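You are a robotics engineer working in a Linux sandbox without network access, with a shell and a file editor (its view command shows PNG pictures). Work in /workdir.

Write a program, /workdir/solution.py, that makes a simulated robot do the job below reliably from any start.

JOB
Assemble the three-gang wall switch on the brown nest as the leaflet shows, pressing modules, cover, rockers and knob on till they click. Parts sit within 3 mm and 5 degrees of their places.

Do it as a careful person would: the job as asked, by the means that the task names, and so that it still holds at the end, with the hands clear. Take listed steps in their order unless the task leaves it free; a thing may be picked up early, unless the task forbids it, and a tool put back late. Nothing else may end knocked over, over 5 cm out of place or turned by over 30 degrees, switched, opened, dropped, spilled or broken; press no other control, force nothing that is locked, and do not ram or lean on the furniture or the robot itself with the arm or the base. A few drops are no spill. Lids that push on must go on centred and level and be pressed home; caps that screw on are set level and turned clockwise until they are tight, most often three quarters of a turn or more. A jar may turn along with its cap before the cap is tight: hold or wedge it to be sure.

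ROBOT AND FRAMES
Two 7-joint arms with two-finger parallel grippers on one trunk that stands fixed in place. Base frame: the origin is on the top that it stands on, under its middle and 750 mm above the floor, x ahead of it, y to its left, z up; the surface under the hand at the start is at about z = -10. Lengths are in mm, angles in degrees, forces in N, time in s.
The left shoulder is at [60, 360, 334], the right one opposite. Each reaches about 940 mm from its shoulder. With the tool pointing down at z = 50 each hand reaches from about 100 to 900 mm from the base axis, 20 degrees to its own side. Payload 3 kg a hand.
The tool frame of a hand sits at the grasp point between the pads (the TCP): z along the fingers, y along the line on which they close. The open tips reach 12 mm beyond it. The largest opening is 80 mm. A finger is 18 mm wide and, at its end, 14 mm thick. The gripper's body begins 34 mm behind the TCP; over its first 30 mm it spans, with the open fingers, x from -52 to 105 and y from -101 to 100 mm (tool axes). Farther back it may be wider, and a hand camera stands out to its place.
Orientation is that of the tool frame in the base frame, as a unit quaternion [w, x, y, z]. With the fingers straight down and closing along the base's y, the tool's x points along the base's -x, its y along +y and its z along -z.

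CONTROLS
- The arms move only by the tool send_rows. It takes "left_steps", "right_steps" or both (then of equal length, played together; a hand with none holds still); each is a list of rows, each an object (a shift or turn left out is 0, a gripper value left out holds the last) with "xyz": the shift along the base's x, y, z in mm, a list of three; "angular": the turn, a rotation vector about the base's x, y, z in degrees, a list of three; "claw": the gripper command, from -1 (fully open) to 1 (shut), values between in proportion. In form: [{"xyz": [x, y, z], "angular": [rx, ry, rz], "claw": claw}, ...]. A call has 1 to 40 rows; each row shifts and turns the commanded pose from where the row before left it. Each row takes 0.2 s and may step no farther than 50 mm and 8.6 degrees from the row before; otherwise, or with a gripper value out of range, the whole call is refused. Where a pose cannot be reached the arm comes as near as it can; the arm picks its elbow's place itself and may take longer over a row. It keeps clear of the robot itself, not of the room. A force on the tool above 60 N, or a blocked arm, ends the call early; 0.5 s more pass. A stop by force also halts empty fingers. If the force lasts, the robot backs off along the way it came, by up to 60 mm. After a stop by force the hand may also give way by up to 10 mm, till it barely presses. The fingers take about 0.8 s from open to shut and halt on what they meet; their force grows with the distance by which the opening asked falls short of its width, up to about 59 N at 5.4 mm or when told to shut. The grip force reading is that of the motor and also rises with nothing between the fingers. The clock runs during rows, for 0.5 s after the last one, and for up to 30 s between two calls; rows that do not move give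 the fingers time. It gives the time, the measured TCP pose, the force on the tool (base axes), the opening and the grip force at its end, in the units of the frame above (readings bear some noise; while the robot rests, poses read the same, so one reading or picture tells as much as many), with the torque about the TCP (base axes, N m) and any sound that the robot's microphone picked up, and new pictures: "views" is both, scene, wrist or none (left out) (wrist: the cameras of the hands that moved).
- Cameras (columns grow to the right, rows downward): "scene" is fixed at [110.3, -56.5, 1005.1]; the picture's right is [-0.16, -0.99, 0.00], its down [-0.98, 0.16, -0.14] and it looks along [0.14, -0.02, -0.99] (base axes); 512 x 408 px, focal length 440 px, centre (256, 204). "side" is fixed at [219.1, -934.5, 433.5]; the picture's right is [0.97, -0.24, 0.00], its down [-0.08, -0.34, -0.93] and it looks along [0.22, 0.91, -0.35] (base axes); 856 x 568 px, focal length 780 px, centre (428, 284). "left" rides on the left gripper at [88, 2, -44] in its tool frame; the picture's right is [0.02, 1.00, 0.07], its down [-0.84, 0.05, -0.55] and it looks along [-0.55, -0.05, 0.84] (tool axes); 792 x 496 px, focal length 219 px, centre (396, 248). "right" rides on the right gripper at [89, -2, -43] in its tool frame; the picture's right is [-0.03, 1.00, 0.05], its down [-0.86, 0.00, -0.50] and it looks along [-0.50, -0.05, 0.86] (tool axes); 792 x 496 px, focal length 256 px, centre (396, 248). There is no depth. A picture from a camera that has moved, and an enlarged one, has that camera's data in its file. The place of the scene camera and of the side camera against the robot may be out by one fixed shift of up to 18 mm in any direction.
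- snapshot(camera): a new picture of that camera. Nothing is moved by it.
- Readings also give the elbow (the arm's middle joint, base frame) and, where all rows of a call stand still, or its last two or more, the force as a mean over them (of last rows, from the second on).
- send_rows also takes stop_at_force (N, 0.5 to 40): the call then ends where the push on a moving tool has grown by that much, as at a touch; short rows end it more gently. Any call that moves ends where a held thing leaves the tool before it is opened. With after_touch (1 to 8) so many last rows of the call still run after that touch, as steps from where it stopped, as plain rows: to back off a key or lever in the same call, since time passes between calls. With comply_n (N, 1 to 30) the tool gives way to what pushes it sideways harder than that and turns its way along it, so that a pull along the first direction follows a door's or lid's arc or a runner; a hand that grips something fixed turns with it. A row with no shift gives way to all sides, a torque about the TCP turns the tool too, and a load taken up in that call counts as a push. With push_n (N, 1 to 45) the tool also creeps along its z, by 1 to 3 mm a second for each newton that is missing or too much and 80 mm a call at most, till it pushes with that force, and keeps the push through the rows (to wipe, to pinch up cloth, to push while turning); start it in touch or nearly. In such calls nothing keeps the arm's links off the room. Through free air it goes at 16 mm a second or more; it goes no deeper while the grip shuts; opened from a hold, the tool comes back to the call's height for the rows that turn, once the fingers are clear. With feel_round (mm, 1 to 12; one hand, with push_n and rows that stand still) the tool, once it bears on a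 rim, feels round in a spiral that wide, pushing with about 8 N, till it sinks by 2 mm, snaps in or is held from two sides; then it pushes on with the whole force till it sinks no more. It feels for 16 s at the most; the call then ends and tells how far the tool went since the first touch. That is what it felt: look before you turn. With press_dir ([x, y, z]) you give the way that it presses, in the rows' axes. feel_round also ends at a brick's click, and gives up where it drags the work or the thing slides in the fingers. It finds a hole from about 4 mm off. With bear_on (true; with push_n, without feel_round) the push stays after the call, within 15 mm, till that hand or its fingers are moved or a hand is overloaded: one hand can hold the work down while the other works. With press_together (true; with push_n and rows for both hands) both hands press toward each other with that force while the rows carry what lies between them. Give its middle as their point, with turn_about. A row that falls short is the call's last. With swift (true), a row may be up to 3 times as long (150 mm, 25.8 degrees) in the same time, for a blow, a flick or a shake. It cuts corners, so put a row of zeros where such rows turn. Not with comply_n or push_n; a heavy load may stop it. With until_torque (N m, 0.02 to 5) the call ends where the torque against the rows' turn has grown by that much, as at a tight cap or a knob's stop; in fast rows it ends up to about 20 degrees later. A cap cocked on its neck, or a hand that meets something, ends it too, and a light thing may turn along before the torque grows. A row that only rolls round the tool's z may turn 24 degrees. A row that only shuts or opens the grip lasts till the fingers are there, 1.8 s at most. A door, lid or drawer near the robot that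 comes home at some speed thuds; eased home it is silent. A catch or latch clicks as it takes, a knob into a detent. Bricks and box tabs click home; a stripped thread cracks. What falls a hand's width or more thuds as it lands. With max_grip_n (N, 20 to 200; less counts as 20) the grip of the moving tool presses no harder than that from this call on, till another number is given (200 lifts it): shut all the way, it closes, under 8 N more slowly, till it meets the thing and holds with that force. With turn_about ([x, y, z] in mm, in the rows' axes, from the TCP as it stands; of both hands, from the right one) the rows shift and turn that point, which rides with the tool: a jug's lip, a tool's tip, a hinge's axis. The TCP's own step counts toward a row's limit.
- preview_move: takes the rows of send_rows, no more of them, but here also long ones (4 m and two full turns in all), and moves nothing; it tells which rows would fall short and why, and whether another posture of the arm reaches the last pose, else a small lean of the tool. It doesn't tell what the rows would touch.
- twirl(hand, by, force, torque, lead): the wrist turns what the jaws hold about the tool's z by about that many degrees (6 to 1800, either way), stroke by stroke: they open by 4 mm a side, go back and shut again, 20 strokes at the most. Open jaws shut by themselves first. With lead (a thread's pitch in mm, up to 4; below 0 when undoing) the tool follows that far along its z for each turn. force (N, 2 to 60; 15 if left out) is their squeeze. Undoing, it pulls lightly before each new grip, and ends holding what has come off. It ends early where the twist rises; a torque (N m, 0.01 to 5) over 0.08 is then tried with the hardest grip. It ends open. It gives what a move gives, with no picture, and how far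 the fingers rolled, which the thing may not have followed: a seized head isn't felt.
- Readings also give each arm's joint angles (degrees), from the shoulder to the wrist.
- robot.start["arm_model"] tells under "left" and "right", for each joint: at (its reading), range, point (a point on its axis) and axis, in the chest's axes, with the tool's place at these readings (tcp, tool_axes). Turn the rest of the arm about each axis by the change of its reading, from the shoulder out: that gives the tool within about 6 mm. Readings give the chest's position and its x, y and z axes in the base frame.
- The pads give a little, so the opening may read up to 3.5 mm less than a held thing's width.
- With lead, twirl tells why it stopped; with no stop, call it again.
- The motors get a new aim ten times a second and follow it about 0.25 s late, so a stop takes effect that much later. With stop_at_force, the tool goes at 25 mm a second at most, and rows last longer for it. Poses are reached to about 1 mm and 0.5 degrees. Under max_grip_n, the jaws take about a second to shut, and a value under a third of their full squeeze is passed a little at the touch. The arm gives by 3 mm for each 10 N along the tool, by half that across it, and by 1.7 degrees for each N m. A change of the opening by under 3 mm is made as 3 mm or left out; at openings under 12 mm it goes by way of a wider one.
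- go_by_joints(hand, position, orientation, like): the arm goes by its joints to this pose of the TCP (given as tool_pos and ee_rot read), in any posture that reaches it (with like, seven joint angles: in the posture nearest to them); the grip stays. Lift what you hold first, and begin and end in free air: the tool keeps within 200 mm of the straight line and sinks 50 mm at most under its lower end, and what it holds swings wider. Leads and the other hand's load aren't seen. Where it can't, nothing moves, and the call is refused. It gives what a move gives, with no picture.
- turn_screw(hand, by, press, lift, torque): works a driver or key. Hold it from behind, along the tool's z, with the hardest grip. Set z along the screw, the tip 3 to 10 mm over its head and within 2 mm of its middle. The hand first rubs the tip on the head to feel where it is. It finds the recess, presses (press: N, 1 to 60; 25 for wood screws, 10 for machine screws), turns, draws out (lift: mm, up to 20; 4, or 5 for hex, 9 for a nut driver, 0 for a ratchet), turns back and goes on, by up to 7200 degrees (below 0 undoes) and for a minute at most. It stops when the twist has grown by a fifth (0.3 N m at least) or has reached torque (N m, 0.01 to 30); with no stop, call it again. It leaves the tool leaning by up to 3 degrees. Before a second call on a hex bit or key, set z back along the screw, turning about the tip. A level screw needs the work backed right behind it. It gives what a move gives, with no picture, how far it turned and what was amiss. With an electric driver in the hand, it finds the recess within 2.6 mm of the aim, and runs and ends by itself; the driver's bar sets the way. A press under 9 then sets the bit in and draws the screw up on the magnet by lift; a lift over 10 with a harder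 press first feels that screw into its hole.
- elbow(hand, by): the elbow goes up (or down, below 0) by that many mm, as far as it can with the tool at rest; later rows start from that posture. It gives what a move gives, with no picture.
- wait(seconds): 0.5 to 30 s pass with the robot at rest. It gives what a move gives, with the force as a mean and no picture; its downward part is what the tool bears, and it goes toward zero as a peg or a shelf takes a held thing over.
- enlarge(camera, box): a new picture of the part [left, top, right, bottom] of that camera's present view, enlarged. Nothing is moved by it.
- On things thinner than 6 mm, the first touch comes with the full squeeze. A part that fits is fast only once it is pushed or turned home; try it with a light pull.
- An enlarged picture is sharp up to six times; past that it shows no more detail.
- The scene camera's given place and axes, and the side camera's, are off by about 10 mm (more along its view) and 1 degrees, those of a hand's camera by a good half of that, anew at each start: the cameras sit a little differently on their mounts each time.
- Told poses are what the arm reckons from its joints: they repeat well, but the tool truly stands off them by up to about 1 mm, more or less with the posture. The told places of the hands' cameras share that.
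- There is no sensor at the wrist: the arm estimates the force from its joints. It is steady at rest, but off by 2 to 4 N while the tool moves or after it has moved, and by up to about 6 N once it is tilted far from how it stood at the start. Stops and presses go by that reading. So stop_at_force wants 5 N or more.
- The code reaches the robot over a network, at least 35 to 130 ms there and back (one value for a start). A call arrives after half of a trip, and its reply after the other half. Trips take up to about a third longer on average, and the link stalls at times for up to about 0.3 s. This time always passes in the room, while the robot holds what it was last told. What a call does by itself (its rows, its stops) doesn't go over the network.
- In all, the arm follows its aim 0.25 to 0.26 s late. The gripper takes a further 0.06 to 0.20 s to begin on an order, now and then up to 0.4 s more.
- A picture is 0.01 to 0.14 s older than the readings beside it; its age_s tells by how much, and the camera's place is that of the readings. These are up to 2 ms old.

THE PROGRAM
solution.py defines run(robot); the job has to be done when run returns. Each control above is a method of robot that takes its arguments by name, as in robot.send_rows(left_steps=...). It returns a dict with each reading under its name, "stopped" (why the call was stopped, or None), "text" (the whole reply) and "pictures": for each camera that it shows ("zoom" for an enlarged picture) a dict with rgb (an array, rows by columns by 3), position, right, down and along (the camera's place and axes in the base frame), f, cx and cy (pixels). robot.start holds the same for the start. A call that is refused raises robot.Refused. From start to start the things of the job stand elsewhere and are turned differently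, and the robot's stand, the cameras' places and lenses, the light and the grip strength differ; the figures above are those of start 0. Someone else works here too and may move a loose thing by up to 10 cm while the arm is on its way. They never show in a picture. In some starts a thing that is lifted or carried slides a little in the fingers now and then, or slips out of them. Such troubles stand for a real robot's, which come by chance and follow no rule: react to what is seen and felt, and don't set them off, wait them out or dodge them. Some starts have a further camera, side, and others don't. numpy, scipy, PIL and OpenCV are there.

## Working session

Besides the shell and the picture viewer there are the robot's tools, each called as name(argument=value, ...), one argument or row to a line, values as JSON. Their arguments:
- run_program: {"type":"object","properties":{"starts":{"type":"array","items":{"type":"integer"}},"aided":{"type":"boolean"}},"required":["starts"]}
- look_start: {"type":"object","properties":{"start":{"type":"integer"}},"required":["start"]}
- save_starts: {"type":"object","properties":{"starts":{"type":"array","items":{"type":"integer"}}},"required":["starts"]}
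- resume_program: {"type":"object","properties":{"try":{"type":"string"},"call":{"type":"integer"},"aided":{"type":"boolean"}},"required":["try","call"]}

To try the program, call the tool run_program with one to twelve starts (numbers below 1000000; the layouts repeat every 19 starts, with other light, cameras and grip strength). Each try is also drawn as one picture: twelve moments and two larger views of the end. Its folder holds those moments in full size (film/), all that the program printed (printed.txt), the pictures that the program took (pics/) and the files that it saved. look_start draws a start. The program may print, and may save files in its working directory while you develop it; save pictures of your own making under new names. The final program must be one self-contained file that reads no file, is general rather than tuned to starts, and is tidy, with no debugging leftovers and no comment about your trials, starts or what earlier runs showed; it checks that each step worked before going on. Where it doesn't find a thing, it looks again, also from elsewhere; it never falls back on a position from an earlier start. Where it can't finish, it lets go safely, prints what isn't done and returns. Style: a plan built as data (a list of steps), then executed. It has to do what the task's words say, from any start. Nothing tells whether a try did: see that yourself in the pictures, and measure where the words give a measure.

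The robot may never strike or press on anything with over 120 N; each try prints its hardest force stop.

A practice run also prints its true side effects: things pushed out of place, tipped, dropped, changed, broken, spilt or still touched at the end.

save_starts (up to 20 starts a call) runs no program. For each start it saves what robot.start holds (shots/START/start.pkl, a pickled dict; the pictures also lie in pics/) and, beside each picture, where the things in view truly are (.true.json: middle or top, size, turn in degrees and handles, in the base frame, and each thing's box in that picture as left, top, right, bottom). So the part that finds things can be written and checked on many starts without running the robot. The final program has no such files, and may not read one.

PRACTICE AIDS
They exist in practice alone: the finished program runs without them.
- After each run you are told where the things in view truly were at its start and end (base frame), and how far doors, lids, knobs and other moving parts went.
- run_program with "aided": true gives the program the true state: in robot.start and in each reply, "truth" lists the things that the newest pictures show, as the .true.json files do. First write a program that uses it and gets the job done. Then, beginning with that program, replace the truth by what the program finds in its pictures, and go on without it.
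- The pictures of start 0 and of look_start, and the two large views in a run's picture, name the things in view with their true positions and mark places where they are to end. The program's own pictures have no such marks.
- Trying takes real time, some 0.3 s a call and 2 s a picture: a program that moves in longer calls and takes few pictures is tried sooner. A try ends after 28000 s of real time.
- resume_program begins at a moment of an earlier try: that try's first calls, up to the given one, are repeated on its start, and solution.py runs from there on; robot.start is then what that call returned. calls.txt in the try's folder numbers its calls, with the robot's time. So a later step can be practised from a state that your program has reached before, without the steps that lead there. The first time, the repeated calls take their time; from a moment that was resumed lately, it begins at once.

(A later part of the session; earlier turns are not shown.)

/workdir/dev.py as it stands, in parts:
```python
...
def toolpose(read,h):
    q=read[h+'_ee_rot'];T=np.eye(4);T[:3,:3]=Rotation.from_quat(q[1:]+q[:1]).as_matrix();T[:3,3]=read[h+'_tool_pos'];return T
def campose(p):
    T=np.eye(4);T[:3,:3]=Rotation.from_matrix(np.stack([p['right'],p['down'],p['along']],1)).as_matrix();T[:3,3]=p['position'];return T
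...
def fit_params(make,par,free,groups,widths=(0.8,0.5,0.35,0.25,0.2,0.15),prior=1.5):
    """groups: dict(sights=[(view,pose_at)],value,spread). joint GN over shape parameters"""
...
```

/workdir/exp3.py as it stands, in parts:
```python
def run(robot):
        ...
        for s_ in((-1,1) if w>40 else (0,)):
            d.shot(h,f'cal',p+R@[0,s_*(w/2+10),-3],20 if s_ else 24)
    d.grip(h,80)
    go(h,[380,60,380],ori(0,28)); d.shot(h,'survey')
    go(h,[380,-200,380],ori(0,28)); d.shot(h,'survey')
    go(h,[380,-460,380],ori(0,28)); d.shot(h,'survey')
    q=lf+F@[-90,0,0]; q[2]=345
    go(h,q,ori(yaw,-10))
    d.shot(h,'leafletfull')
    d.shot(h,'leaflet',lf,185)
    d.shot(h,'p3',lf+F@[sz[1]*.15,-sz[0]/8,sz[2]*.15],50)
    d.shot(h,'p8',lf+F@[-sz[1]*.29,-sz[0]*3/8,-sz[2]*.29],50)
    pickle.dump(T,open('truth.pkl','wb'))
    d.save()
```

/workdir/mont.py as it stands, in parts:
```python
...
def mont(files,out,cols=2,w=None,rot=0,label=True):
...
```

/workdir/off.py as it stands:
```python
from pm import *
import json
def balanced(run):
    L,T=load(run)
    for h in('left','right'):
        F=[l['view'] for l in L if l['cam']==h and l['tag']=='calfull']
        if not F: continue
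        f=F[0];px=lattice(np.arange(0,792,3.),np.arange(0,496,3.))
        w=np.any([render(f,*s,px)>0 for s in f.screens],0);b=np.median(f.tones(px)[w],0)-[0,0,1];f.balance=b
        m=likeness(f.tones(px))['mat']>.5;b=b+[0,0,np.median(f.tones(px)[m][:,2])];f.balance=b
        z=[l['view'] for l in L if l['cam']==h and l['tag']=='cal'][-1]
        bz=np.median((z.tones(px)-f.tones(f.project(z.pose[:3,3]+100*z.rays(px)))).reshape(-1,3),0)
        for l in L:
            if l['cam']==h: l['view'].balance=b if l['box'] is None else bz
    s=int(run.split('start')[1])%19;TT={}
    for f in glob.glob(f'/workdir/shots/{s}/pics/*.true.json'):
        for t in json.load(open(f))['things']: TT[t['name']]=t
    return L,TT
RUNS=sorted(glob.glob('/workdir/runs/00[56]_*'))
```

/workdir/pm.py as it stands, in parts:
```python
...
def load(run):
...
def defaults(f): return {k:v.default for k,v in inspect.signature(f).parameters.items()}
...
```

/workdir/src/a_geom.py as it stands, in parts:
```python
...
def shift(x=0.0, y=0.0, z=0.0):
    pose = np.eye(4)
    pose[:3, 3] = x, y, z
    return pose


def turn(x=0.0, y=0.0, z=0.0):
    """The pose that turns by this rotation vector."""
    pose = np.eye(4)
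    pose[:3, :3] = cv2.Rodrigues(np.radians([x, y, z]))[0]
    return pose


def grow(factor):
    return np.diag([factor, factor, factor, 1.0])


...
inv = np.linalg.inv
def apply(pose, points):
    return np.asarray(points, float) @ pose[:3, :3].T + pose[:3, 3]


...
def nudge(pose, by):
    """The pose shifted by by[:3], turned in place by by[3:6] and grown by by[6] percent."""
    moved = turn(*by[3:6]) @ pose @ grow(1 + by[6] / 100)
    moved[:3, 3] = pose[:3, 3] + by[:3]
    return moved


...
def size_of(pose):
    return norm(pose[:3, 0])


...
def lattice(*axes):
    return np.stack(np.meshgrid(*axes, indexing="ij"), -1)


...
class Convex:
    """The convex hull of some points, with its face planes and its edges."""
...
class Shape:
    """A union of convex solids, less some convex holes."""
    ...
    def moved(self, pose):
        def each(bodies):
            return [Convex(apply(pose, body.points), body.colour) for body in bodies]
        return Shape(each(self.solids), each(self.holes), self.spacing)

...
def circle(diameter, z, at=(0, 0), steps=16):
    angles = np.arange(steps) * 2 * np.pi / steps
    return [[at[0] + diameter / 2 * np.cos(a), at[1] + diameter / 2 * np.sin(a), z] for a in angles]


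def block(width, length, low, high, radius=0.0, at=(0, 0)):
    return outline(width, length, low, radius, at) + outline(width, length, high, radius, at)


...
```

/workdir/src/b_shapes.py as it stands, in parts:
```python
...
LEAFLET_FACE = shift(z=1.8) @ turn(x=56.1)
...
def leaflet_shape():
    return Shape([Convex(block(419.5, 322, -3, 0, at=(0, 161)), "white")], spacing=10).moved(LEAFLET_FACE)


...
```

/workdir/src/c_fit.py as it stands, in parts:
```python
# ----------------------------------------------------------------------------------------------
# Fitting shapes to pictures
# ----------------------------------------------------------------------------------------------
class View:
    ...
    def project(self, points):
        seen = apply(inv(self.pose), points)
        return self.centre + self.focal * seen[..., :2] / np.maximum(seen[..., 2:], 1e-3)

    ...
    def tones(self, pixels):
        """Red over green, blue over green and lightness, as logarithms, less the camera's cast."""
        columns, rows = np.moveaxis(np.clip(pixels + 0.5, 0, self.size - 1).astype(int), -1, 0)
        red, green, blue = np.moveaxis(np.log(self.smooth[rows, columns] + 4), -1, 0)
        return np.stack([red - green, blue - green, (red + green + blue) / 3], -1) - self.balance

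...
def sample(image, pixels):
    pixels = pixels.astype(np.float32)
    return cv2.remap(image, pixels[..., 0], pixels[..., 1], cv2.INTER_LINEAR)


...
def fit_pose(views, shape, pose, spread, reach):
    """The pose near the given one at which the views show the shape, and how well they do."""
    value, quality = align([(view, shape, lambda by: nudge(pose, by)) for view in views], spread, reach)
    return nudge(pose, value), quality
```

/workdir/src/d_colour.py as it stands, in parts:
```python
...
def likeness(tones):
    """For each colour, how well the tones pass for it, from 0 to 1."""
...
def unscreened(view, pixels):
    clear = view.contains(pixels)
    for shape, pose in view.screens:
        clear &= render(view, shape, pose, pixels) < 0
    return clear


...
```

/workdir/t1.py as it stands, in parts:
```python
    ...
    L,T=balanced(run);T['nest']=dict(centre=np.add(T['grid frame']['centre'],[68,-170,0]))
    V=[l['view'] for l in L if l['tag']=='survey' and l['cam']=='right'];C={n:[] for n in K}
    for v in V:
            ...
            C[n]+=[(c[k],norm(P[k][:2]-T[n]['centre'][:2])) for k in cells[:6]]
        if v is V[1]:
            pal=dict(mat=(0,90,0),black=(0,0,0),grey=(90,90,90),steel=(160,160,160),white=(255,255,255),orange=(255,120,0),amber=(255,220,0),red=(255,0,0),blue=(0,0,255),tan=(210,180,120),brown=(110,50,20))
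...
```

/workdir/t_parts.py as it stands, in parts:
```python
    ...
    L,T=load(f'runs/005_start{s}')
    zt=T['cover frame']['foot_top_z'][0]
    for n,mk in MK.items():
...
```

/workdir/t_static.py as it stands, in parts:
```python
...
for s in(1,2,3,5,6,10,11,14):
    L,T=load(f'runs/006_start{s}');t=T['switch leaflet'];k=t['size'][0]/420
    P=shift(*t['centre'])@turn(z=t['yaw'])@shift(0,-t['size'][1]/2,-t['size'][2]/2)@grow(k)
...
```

View /workdir/v/a.png

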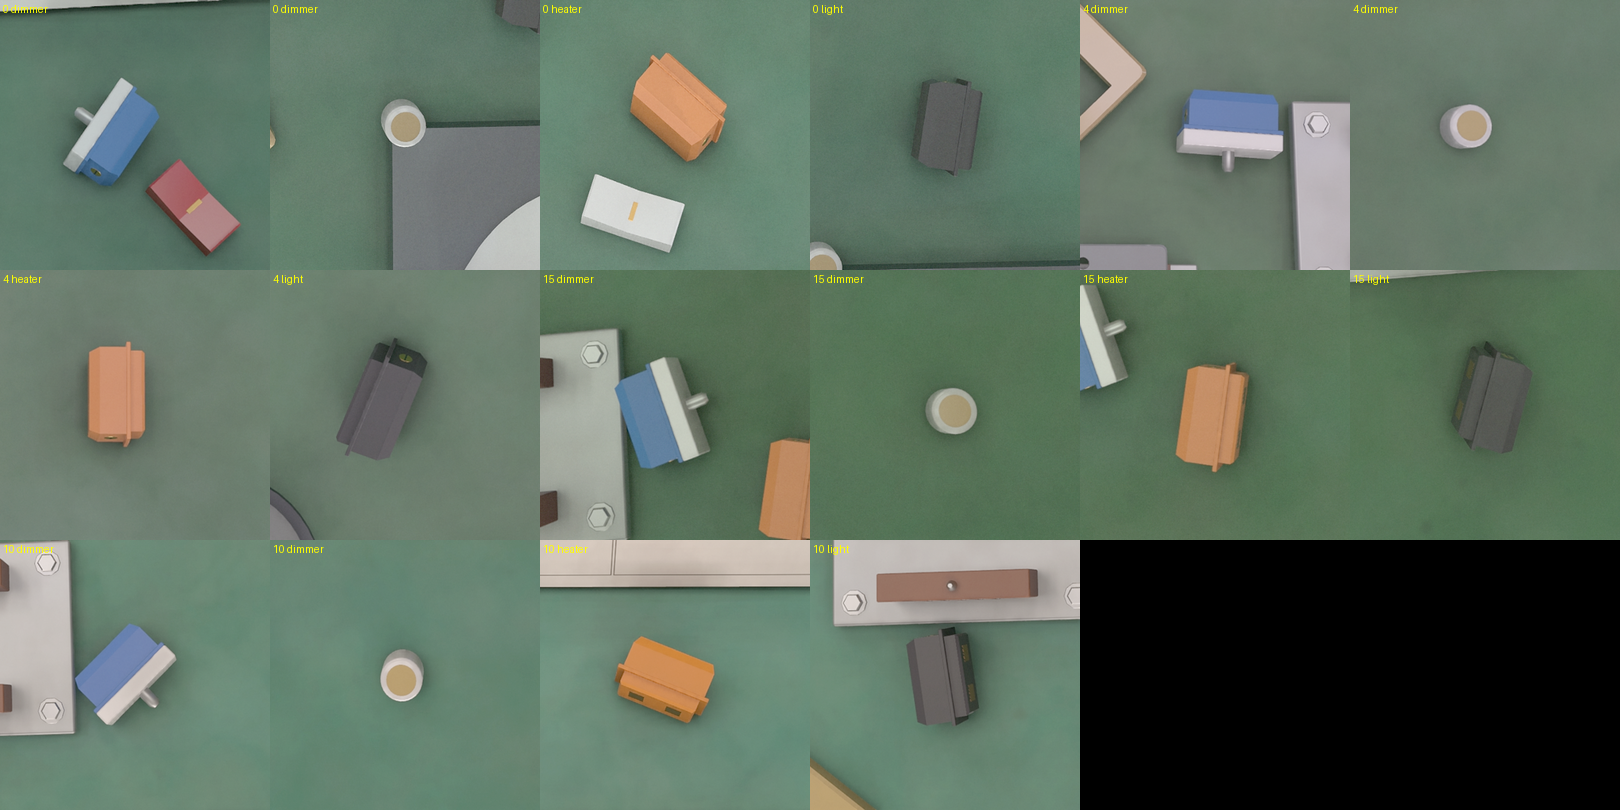

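```bash
cd /workdir && sed -i "s/ and l\['cam'\]=='right'\];C/];C/; s/if v is V\[1\]:/if v is V[min(1,len(V)-1)]:/" t1.py && python3 t1.py
```

```text
/005_start0 nen 0.13/0.16(3) grf 0.46/0.44(0) cof 0.21/0.15(0) dim 0.45/0.26(0) hem 0.47/0.08(0) lim 0.39/0.31(0) rer 0.39/0.42(2) whr 0.39/0.32(0) dik 0.42/0.36(0)
005_start10 nen 0.15/0.20(1) grf 0.46/0.39(0) cof 0.19/0.17(0) dim 0.46/0.26(0) hem 0.45/0.07(0) lim 0.39/0.33(0) rer 0.36/0.42(2) whr 0.31/0.40(4) dik 0.44/0.39(0)
005_start15 nen 0.15/0.16(1) grf 0.42/0.37(0) cof 0.17/0.18(1) dim 0.43/0.03(0) hem 0.45/0.09(0) lim 0.40/0.38(0) rer 0.37/0.44(1) whr 0.40/0.31(0) dik 0.44/0.40(0)
/005_start4 nen 0.12/0.15(4) grf 0.45/0.36(0) cof 0.21/0.17(0) dim 0.38/0.35(0) hem 0.45/0.10(0) lim 0.41/0.31(0) rer 0.40/0.46(1) whr 0.36/0.34(0) dik 0.43/0.48(1)
/006_start1 nen 0.13/0.21(3) grf 0.43/0.43(0) cof 0.19/0.15(0) dim 0.37/0.00(0) hem 0.43/0.07(0) lim 0.38/0.30(0) rer 0.40/0.41(1) whr 0.38/0.39(1) dik 0.38/0.37(0)
006_start10 nen 0.14/0.19(1) grf 0.46/0.41(0) cof 0.19/0.18(0) dim 0.39/0.24(0) hem 0.45/0.13(0) lim 0.39/0.34(0) rer 0.38/0.41(1) whr 0.39/0.34(0) dik 0.44/0.38(0)
006_start11 nen 0.16/0.26(1) grf 0.45/0.42(0) cof 0.18/0.15(0) dim 0.41/0.32(0) hem 0.44/0.10(0) lim 0.41/0.28(0) rer 0.33/0.40(1) whr 0.28/0.39(5) dik 0.44/0.35(0)
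006_start14 nen 0.11/0.25(6) grf 0.43/0.41(0) cof 0.21/0.14(0) dim 0.37/0.18(0) hem 0.44/0.06(0) lim 0.40/0.31(0) rer 0.34/0.34(0) whr 0.36/0.37(1) dik 0.42/0.37(0)
006_start19 nen 0.13/0.16(1) grf 0.38/0.44(1) cof 0.24/0.18(0) dim 0.43/0.24(0) hem 0.46/0.11(0) lim 0.38/0.29(0) rer 0.40/0.37(0) whr 0.41/0.33(0) dik 0.42/0.41(0)
/006_start2 nen 0.14/0.10(0) grf 0.27/0.43(7) cof 0.21/0.19(0) dim 0.44/0.07(0) hem 0.45/0.16(0) lim 0.36/0.35(0) rer 0.22/0.36(2) whr 0.40/0.36(0) dik 0.42/0.41(0)
006_start29 nen 0.14/0.20(3) grf 0.46/0.42(0) cof 0.21/0.17(0) dim 0.42/0.22(0) hem 0.45/0.12(0) lim 0.38/0.31(0) rer 0.41/0.45(1) whr 0.39/0.32(0) dik 0.44/0.35(0)
/006_start3 nen 0.12/0.30(2) grf 0.47/0.41(0) cof 0.21/0.17(0) dim 0.40/0.39(0) hem 0.44/0.11(0) lim 0.35/0.28(0) rer 0.36/0.27(0) whr 0.41/0.33(0) dik 0.40/0.40(1)
/006_start5 nen 0.14/0.16(1) grf 0.23/0.42(7) cof 0.23/0.18(0) dim 0.39/0.28(0) hem 0.46/0.09(0) lim 0.33/0.18(0) rer 0.42/0.46(1) whr 0.38/0.35(0) dik 0.43/0.40(0)
/006_start6 nen 0.17/0.22(1) grf 0.43/0.41(0) cof 0.19/0.17(0) dim 0.38/0.32(0) hem 0.46/0.29(0) lim 0.40/0.31(0) rer 0.45/0.36(0) whr 0.41/0.33(0) dik 0.45/0.38(0)
```

View /workdir/v/a.png

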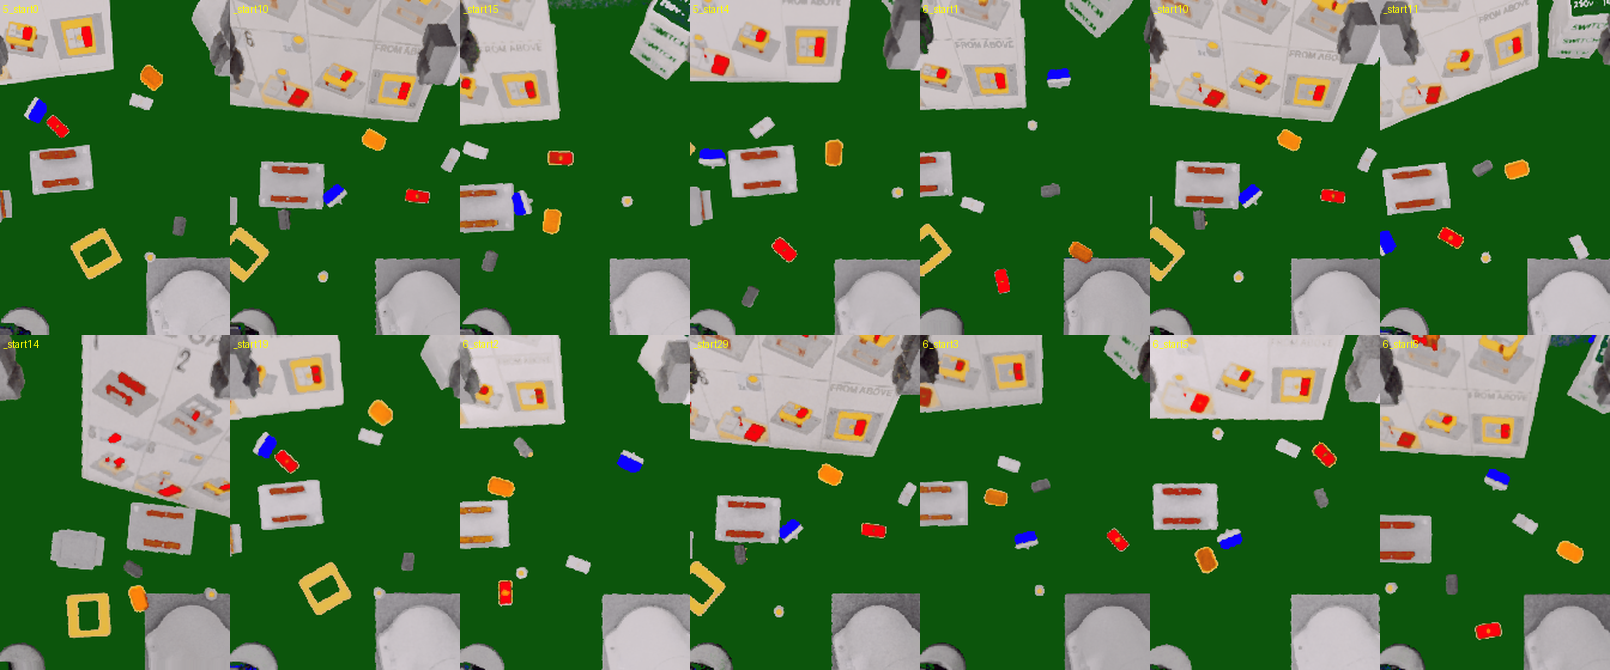

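```bash
cd /workdir && cat > t1.py <<'E'
from off import *
M=[]
for s in range(19):
    d=pickle.load(open(f'shots/{s}/start.pkl','rb'))
    for h in('left','right'):
        m=inv(toolpose(d,h))@campose(d['pictures'][h]);M.append(np.r_[m[:3,3],m[:3,2],d['pictures'][h]['f']])
print(np.min(M,0),np.max(M,0))
LS=leaflet_shape()
def face(u,v): return apply(LEAFLET_FACE,lattice(u,v,[0.]).reshape(-1,3))
ims=[]
for run in RUNS[4:]:
    L,T=balanced(run);t0=time.time()
    V=[l['view'] for l in L if l['tag']=='survey'];tab=T['switch leaflet']['foot_top_z'][0]
    inner=face(np.linspace(-195,195,9),np.linspace(12,305,6))
    outer=np.vstack([face([-228,228],np.linspace(12,240,6)),face(np.linspace(-195,195,9),[-20])])
    P=np.vstack([inner,outer]);W=np.r_[np.ones(len(inner))/len(inner),-np.ones(len(outer))/len(outer)]
    maps=[]
    for v in V:
        px=lattice(np.arange(0,792,4.),np.arange(0,496,4.));maps.append(cv2.blur((likeness(v.tones(px))['white']-.5)*unscreened(v,px),(3,3)))
    tries=lattice(np.arange(250,800,25),np.arange(-600,601,25),np.arange(-140,-39,10),[1.]).reshape(-1,4);rnd=np.random.default_rng(0)
    for sc in(1,.5,.25,0):
        flat=(P[:,0]+1j*P[:,1])*(tries[:,3]*np.exp(1j*np.radians(tries[:,2])))[:,None]
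        X=np.stack([flat.real+tries[:,:1],flat.imag+tries[:,1:2],-10+P[:,2]*tries[:,3:]],-1)
        score=sum(ndimage.map_coordinates(m,np.moveaxis(v.project(X)/4,-1,0),order=0)@W for m,v in zip(maps,V))
        best=tries[np.argsort(-score)[:20]];tries=np.repeat(best,60,0)+sc*rnd.normal(0,[12,12,4,.04],(1200,4))
    b=best.mean(0);P0=shift(b[0],b[1],tab)@turn(z=b[2])@grow(b[3])
    P1,q=fit_pose(V,LS,P0,[15,15,0,0,0,3,5],25)
    v=[l['view'] for l in L if l['tag'] in('leafletfull','leaflet')]
    P2,q2=fit_pose(v[1:],LS,P1,[8,8,0,0,0,1.5,2],12)
    print(run[-8:],b,'%.2f'%score.max(),'|',P1[:2,3],'%.3f q%.2f'%(size_of(P1),q),'|',P2[:2,3],'%.3f q%.2f'%(size_of(P2),q2),T['switch leaflet']['size'][0]/419.5,'%.1fs'%(time.time()-t0))
    G=apply(P2@LEAFLET_FACE,lattice(np.arange(0,220,.5),np.arange(290,-10,-.5),[0.])[:,:,0]).transpose(1,0,2)
    im=sample(v[1].rgb,v[1].project(G))
    for u,w in((47,216),(59,214),(71,210),(41,203),(53,199),(65,195),(145.5,62),(161,62),(176.5,62)): cv2.circle(im,(int(u*2),int((290-w)*2)),3,(0,255,0),-1)
    ims.append(im)
mont(ims,'v/a.png',5,330,0,[r[-8:] for r in RUNS[4:]])
E
python3 t1.py
```

```text
[ 82.39  -6.2  -48.    -0.63  -0.07   0.78 210.8 ] [ 94.4    6.77 -41.2   -0.49   0.06   0.87 267.3 ]
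6_start1 [468.7   23.77 -86.11   0.97] 1.88 | [473.43  37.29] 0.996 q0.65 | [473.72  29.52] 1.009 q0.45 0.9940405244338498 0.4s
_start10 [ 459.83 -138.19  -93.69    1.04] 1.81 | [ 466.83 -129.41] 1.034 q0.63 | [ 466.82 -136.89] 1.042 q0.50 1.0417163289630513 0.3s
_start11 [ 485.46 -103.09  -67.8     0.95] 1.92 | [ 489.94 -103.44] 0.968 q0.57 | [ 491.8  -104.36] 0.949 q0.40 0.9511323003575686 0.3s
_start14 [ 350.87 -314.32 -105.86    1.09] 1.87 | [ 351.12 -318.29] 1.061 q0.35 | [ 352.73 -316.25] 1.073 q0.42 0.9749702026221693 0.3s
_start19 [523.48  19.5  -82.21   1.  ] 1.69 | [530.76  20.89] 1.036 q0.77 | [532.25  15.43] 1.017 q0.44 1.0154946364719906 0.3s
6_start2 [503.86  10.3  -84.06   0.93] 1.68 | [508.13  18.87] 0.957 q0.71 | [509.37  12.36] 0.937 q0.40 0.9392133492252682 0.3s
_start29 [ 459.31 -136.18  -94.57    1.04] 1.76 | [ 467.58 -128.57] 1.034 q0.65 | [ 467.79 -135.26] 1.042 q0.53 1.0417163289630513 0.3s
6_start3 [540.66 -10.68 -82.52   0.97] 1.69 | [546.41  -3.73] 1.014 q0.77 | [547.03  -6.59] 1.021 q0.46 0.99880810488677 0.3s
6_start5 [ 528.65 -107.53  -89.54    1.07] 1.61 | [ 525.05 -104.63] 1.042 q0.68 | [ 526.17 -108.54] 1.062 q0.52 1.0441001191895114 0.3s
6_start6 [451.1  -48.71 -93.13   1.03] 1.77 | [456.01 -48.6 ] 1.038 q0.65 | [456.62 -53.15] 1.014 q0.42 1.0178784266984506 0.3s
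```

View /workdir/v/a.png

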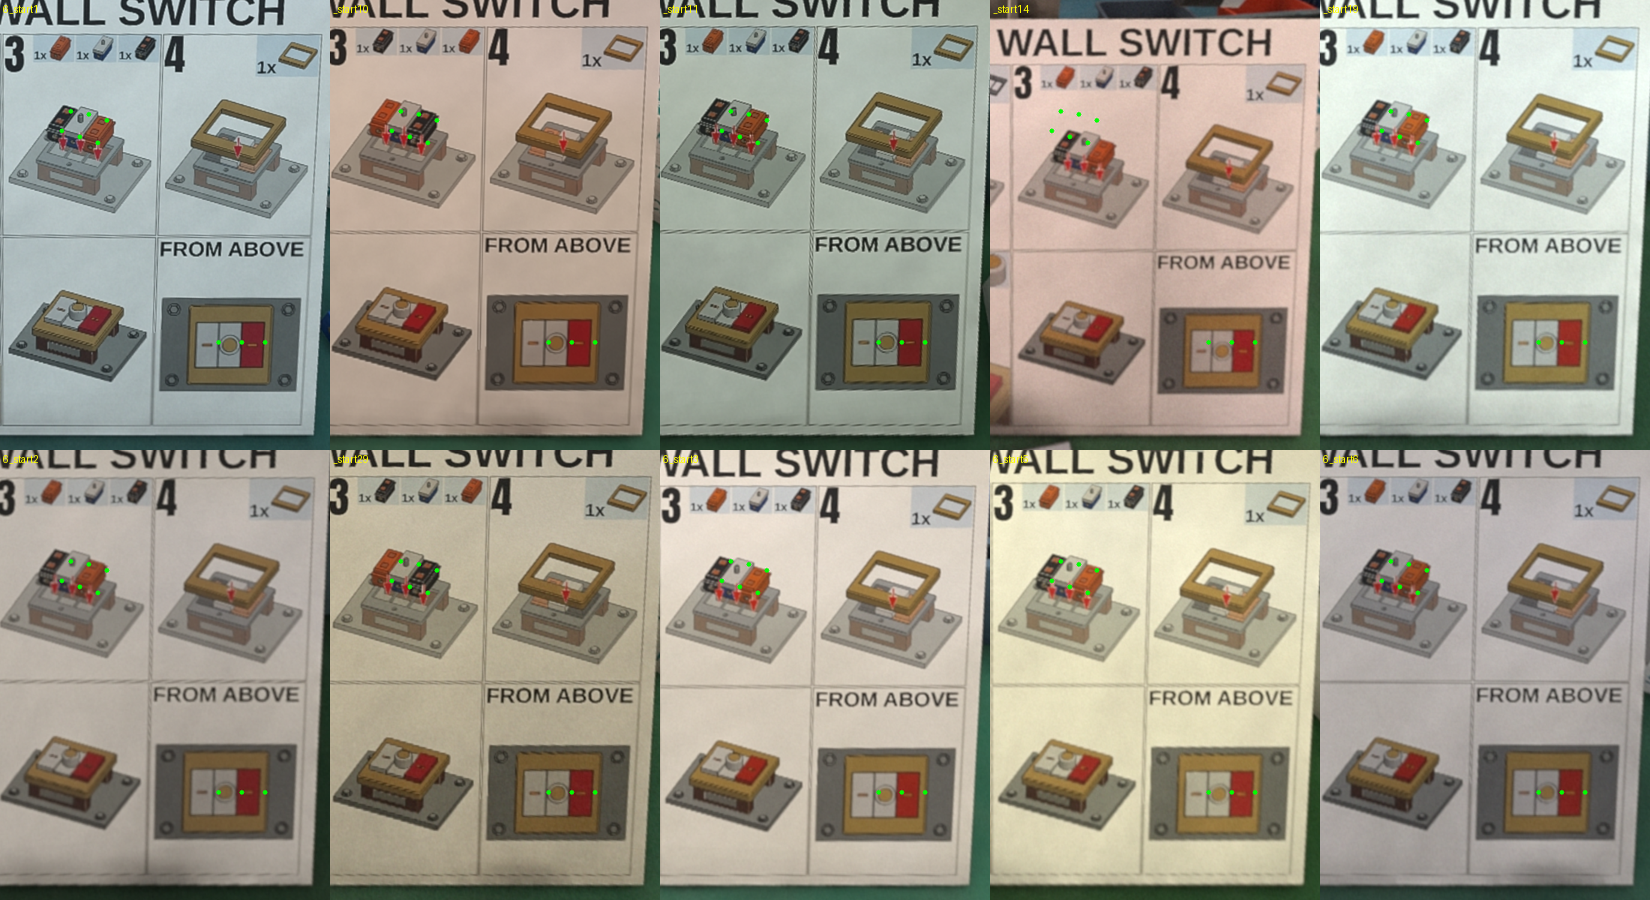

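```bash
cd /workdir && cat > t2.py <<'E'
from off import *
def mk(w=419.5,l=306.,a=59.,z=1.8,t=3.): return Shape([Convex(block(w,l,-t,0,at=(0,l/2)),'white')],spacing=10).moved(shift(z=z)@turn(x=a))
G=[];VV=[]
for run in RUNS[4:]:
    L,T=balanced(run);t=T['switch leaflet'];s=t['size'][0]/419.5
    P=shift(*t['centre'][:2],T['cover frame']['foot_top_z'][0])@turn(z=t['yaw'])@grow(s)@shift(y=-96)
    V=[l['view'] for l in L if l['tag'] in('survey','leaflet','leafletfull')]
    P,q=fit_pose(V,mk(),P,[8,8,0,0,0,1.5,0],12);print(round(q,2),t['size'],end='; ')
    G.append(dict(sights=[(v,lambda by,P=P:nudge(P,by)) for v in V],spread=[5,5,1,0,0,1,.3],value=np.zeros(7)));VV.append(V[-1])
par=fit_params(mk,defaults(mk),['w','l','a','z'],G,(6,5,4,3,2,2,1.5,1,1),10)
ims=[]
for g,v in zip(G,VV):
    P=g['sights'][0][1](g['value'])
    X=apply(P@shift(z=par['z'])@turn(x=par['a']),lattice(np.arange(-220,220,.5),np.arange(315,-10,-.5),[0.])[:,:,0]).transpose(1,0,2)
    ims.append(sample(v.rgb,v.project(X)))
im=np.median(ims,0).astype(np.uint8);im=cv2.resize(im,None,fx=1.5,fy=1.5)
mont([im],'v/a.png',1)
E
python3 t2.py
```

```text
0.48 [417.0, 191.0, 263.0]; 0.43 [437.0, 200.0, 276.0]; 0.35 [399.0, 183.0, 252.0]; 0.3 [409.0, 188.0, 258.0]; 0.44 [426.0, 195.0, 269.0]; 0.44 [394.0, 181.0, 249.0]; 0.41 [437.0, 200.0, 276.0]; 0.49 [419.0, 192.0, 265.0]; 0.41 [438.0, 201.0, 277.0]; 0.39 [427.0, 196.0, 270.0]; Q 0.84 w=421.32(±0.45), l=301.72(±0.34), a=59.81, z=4.11(±0.39)
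```

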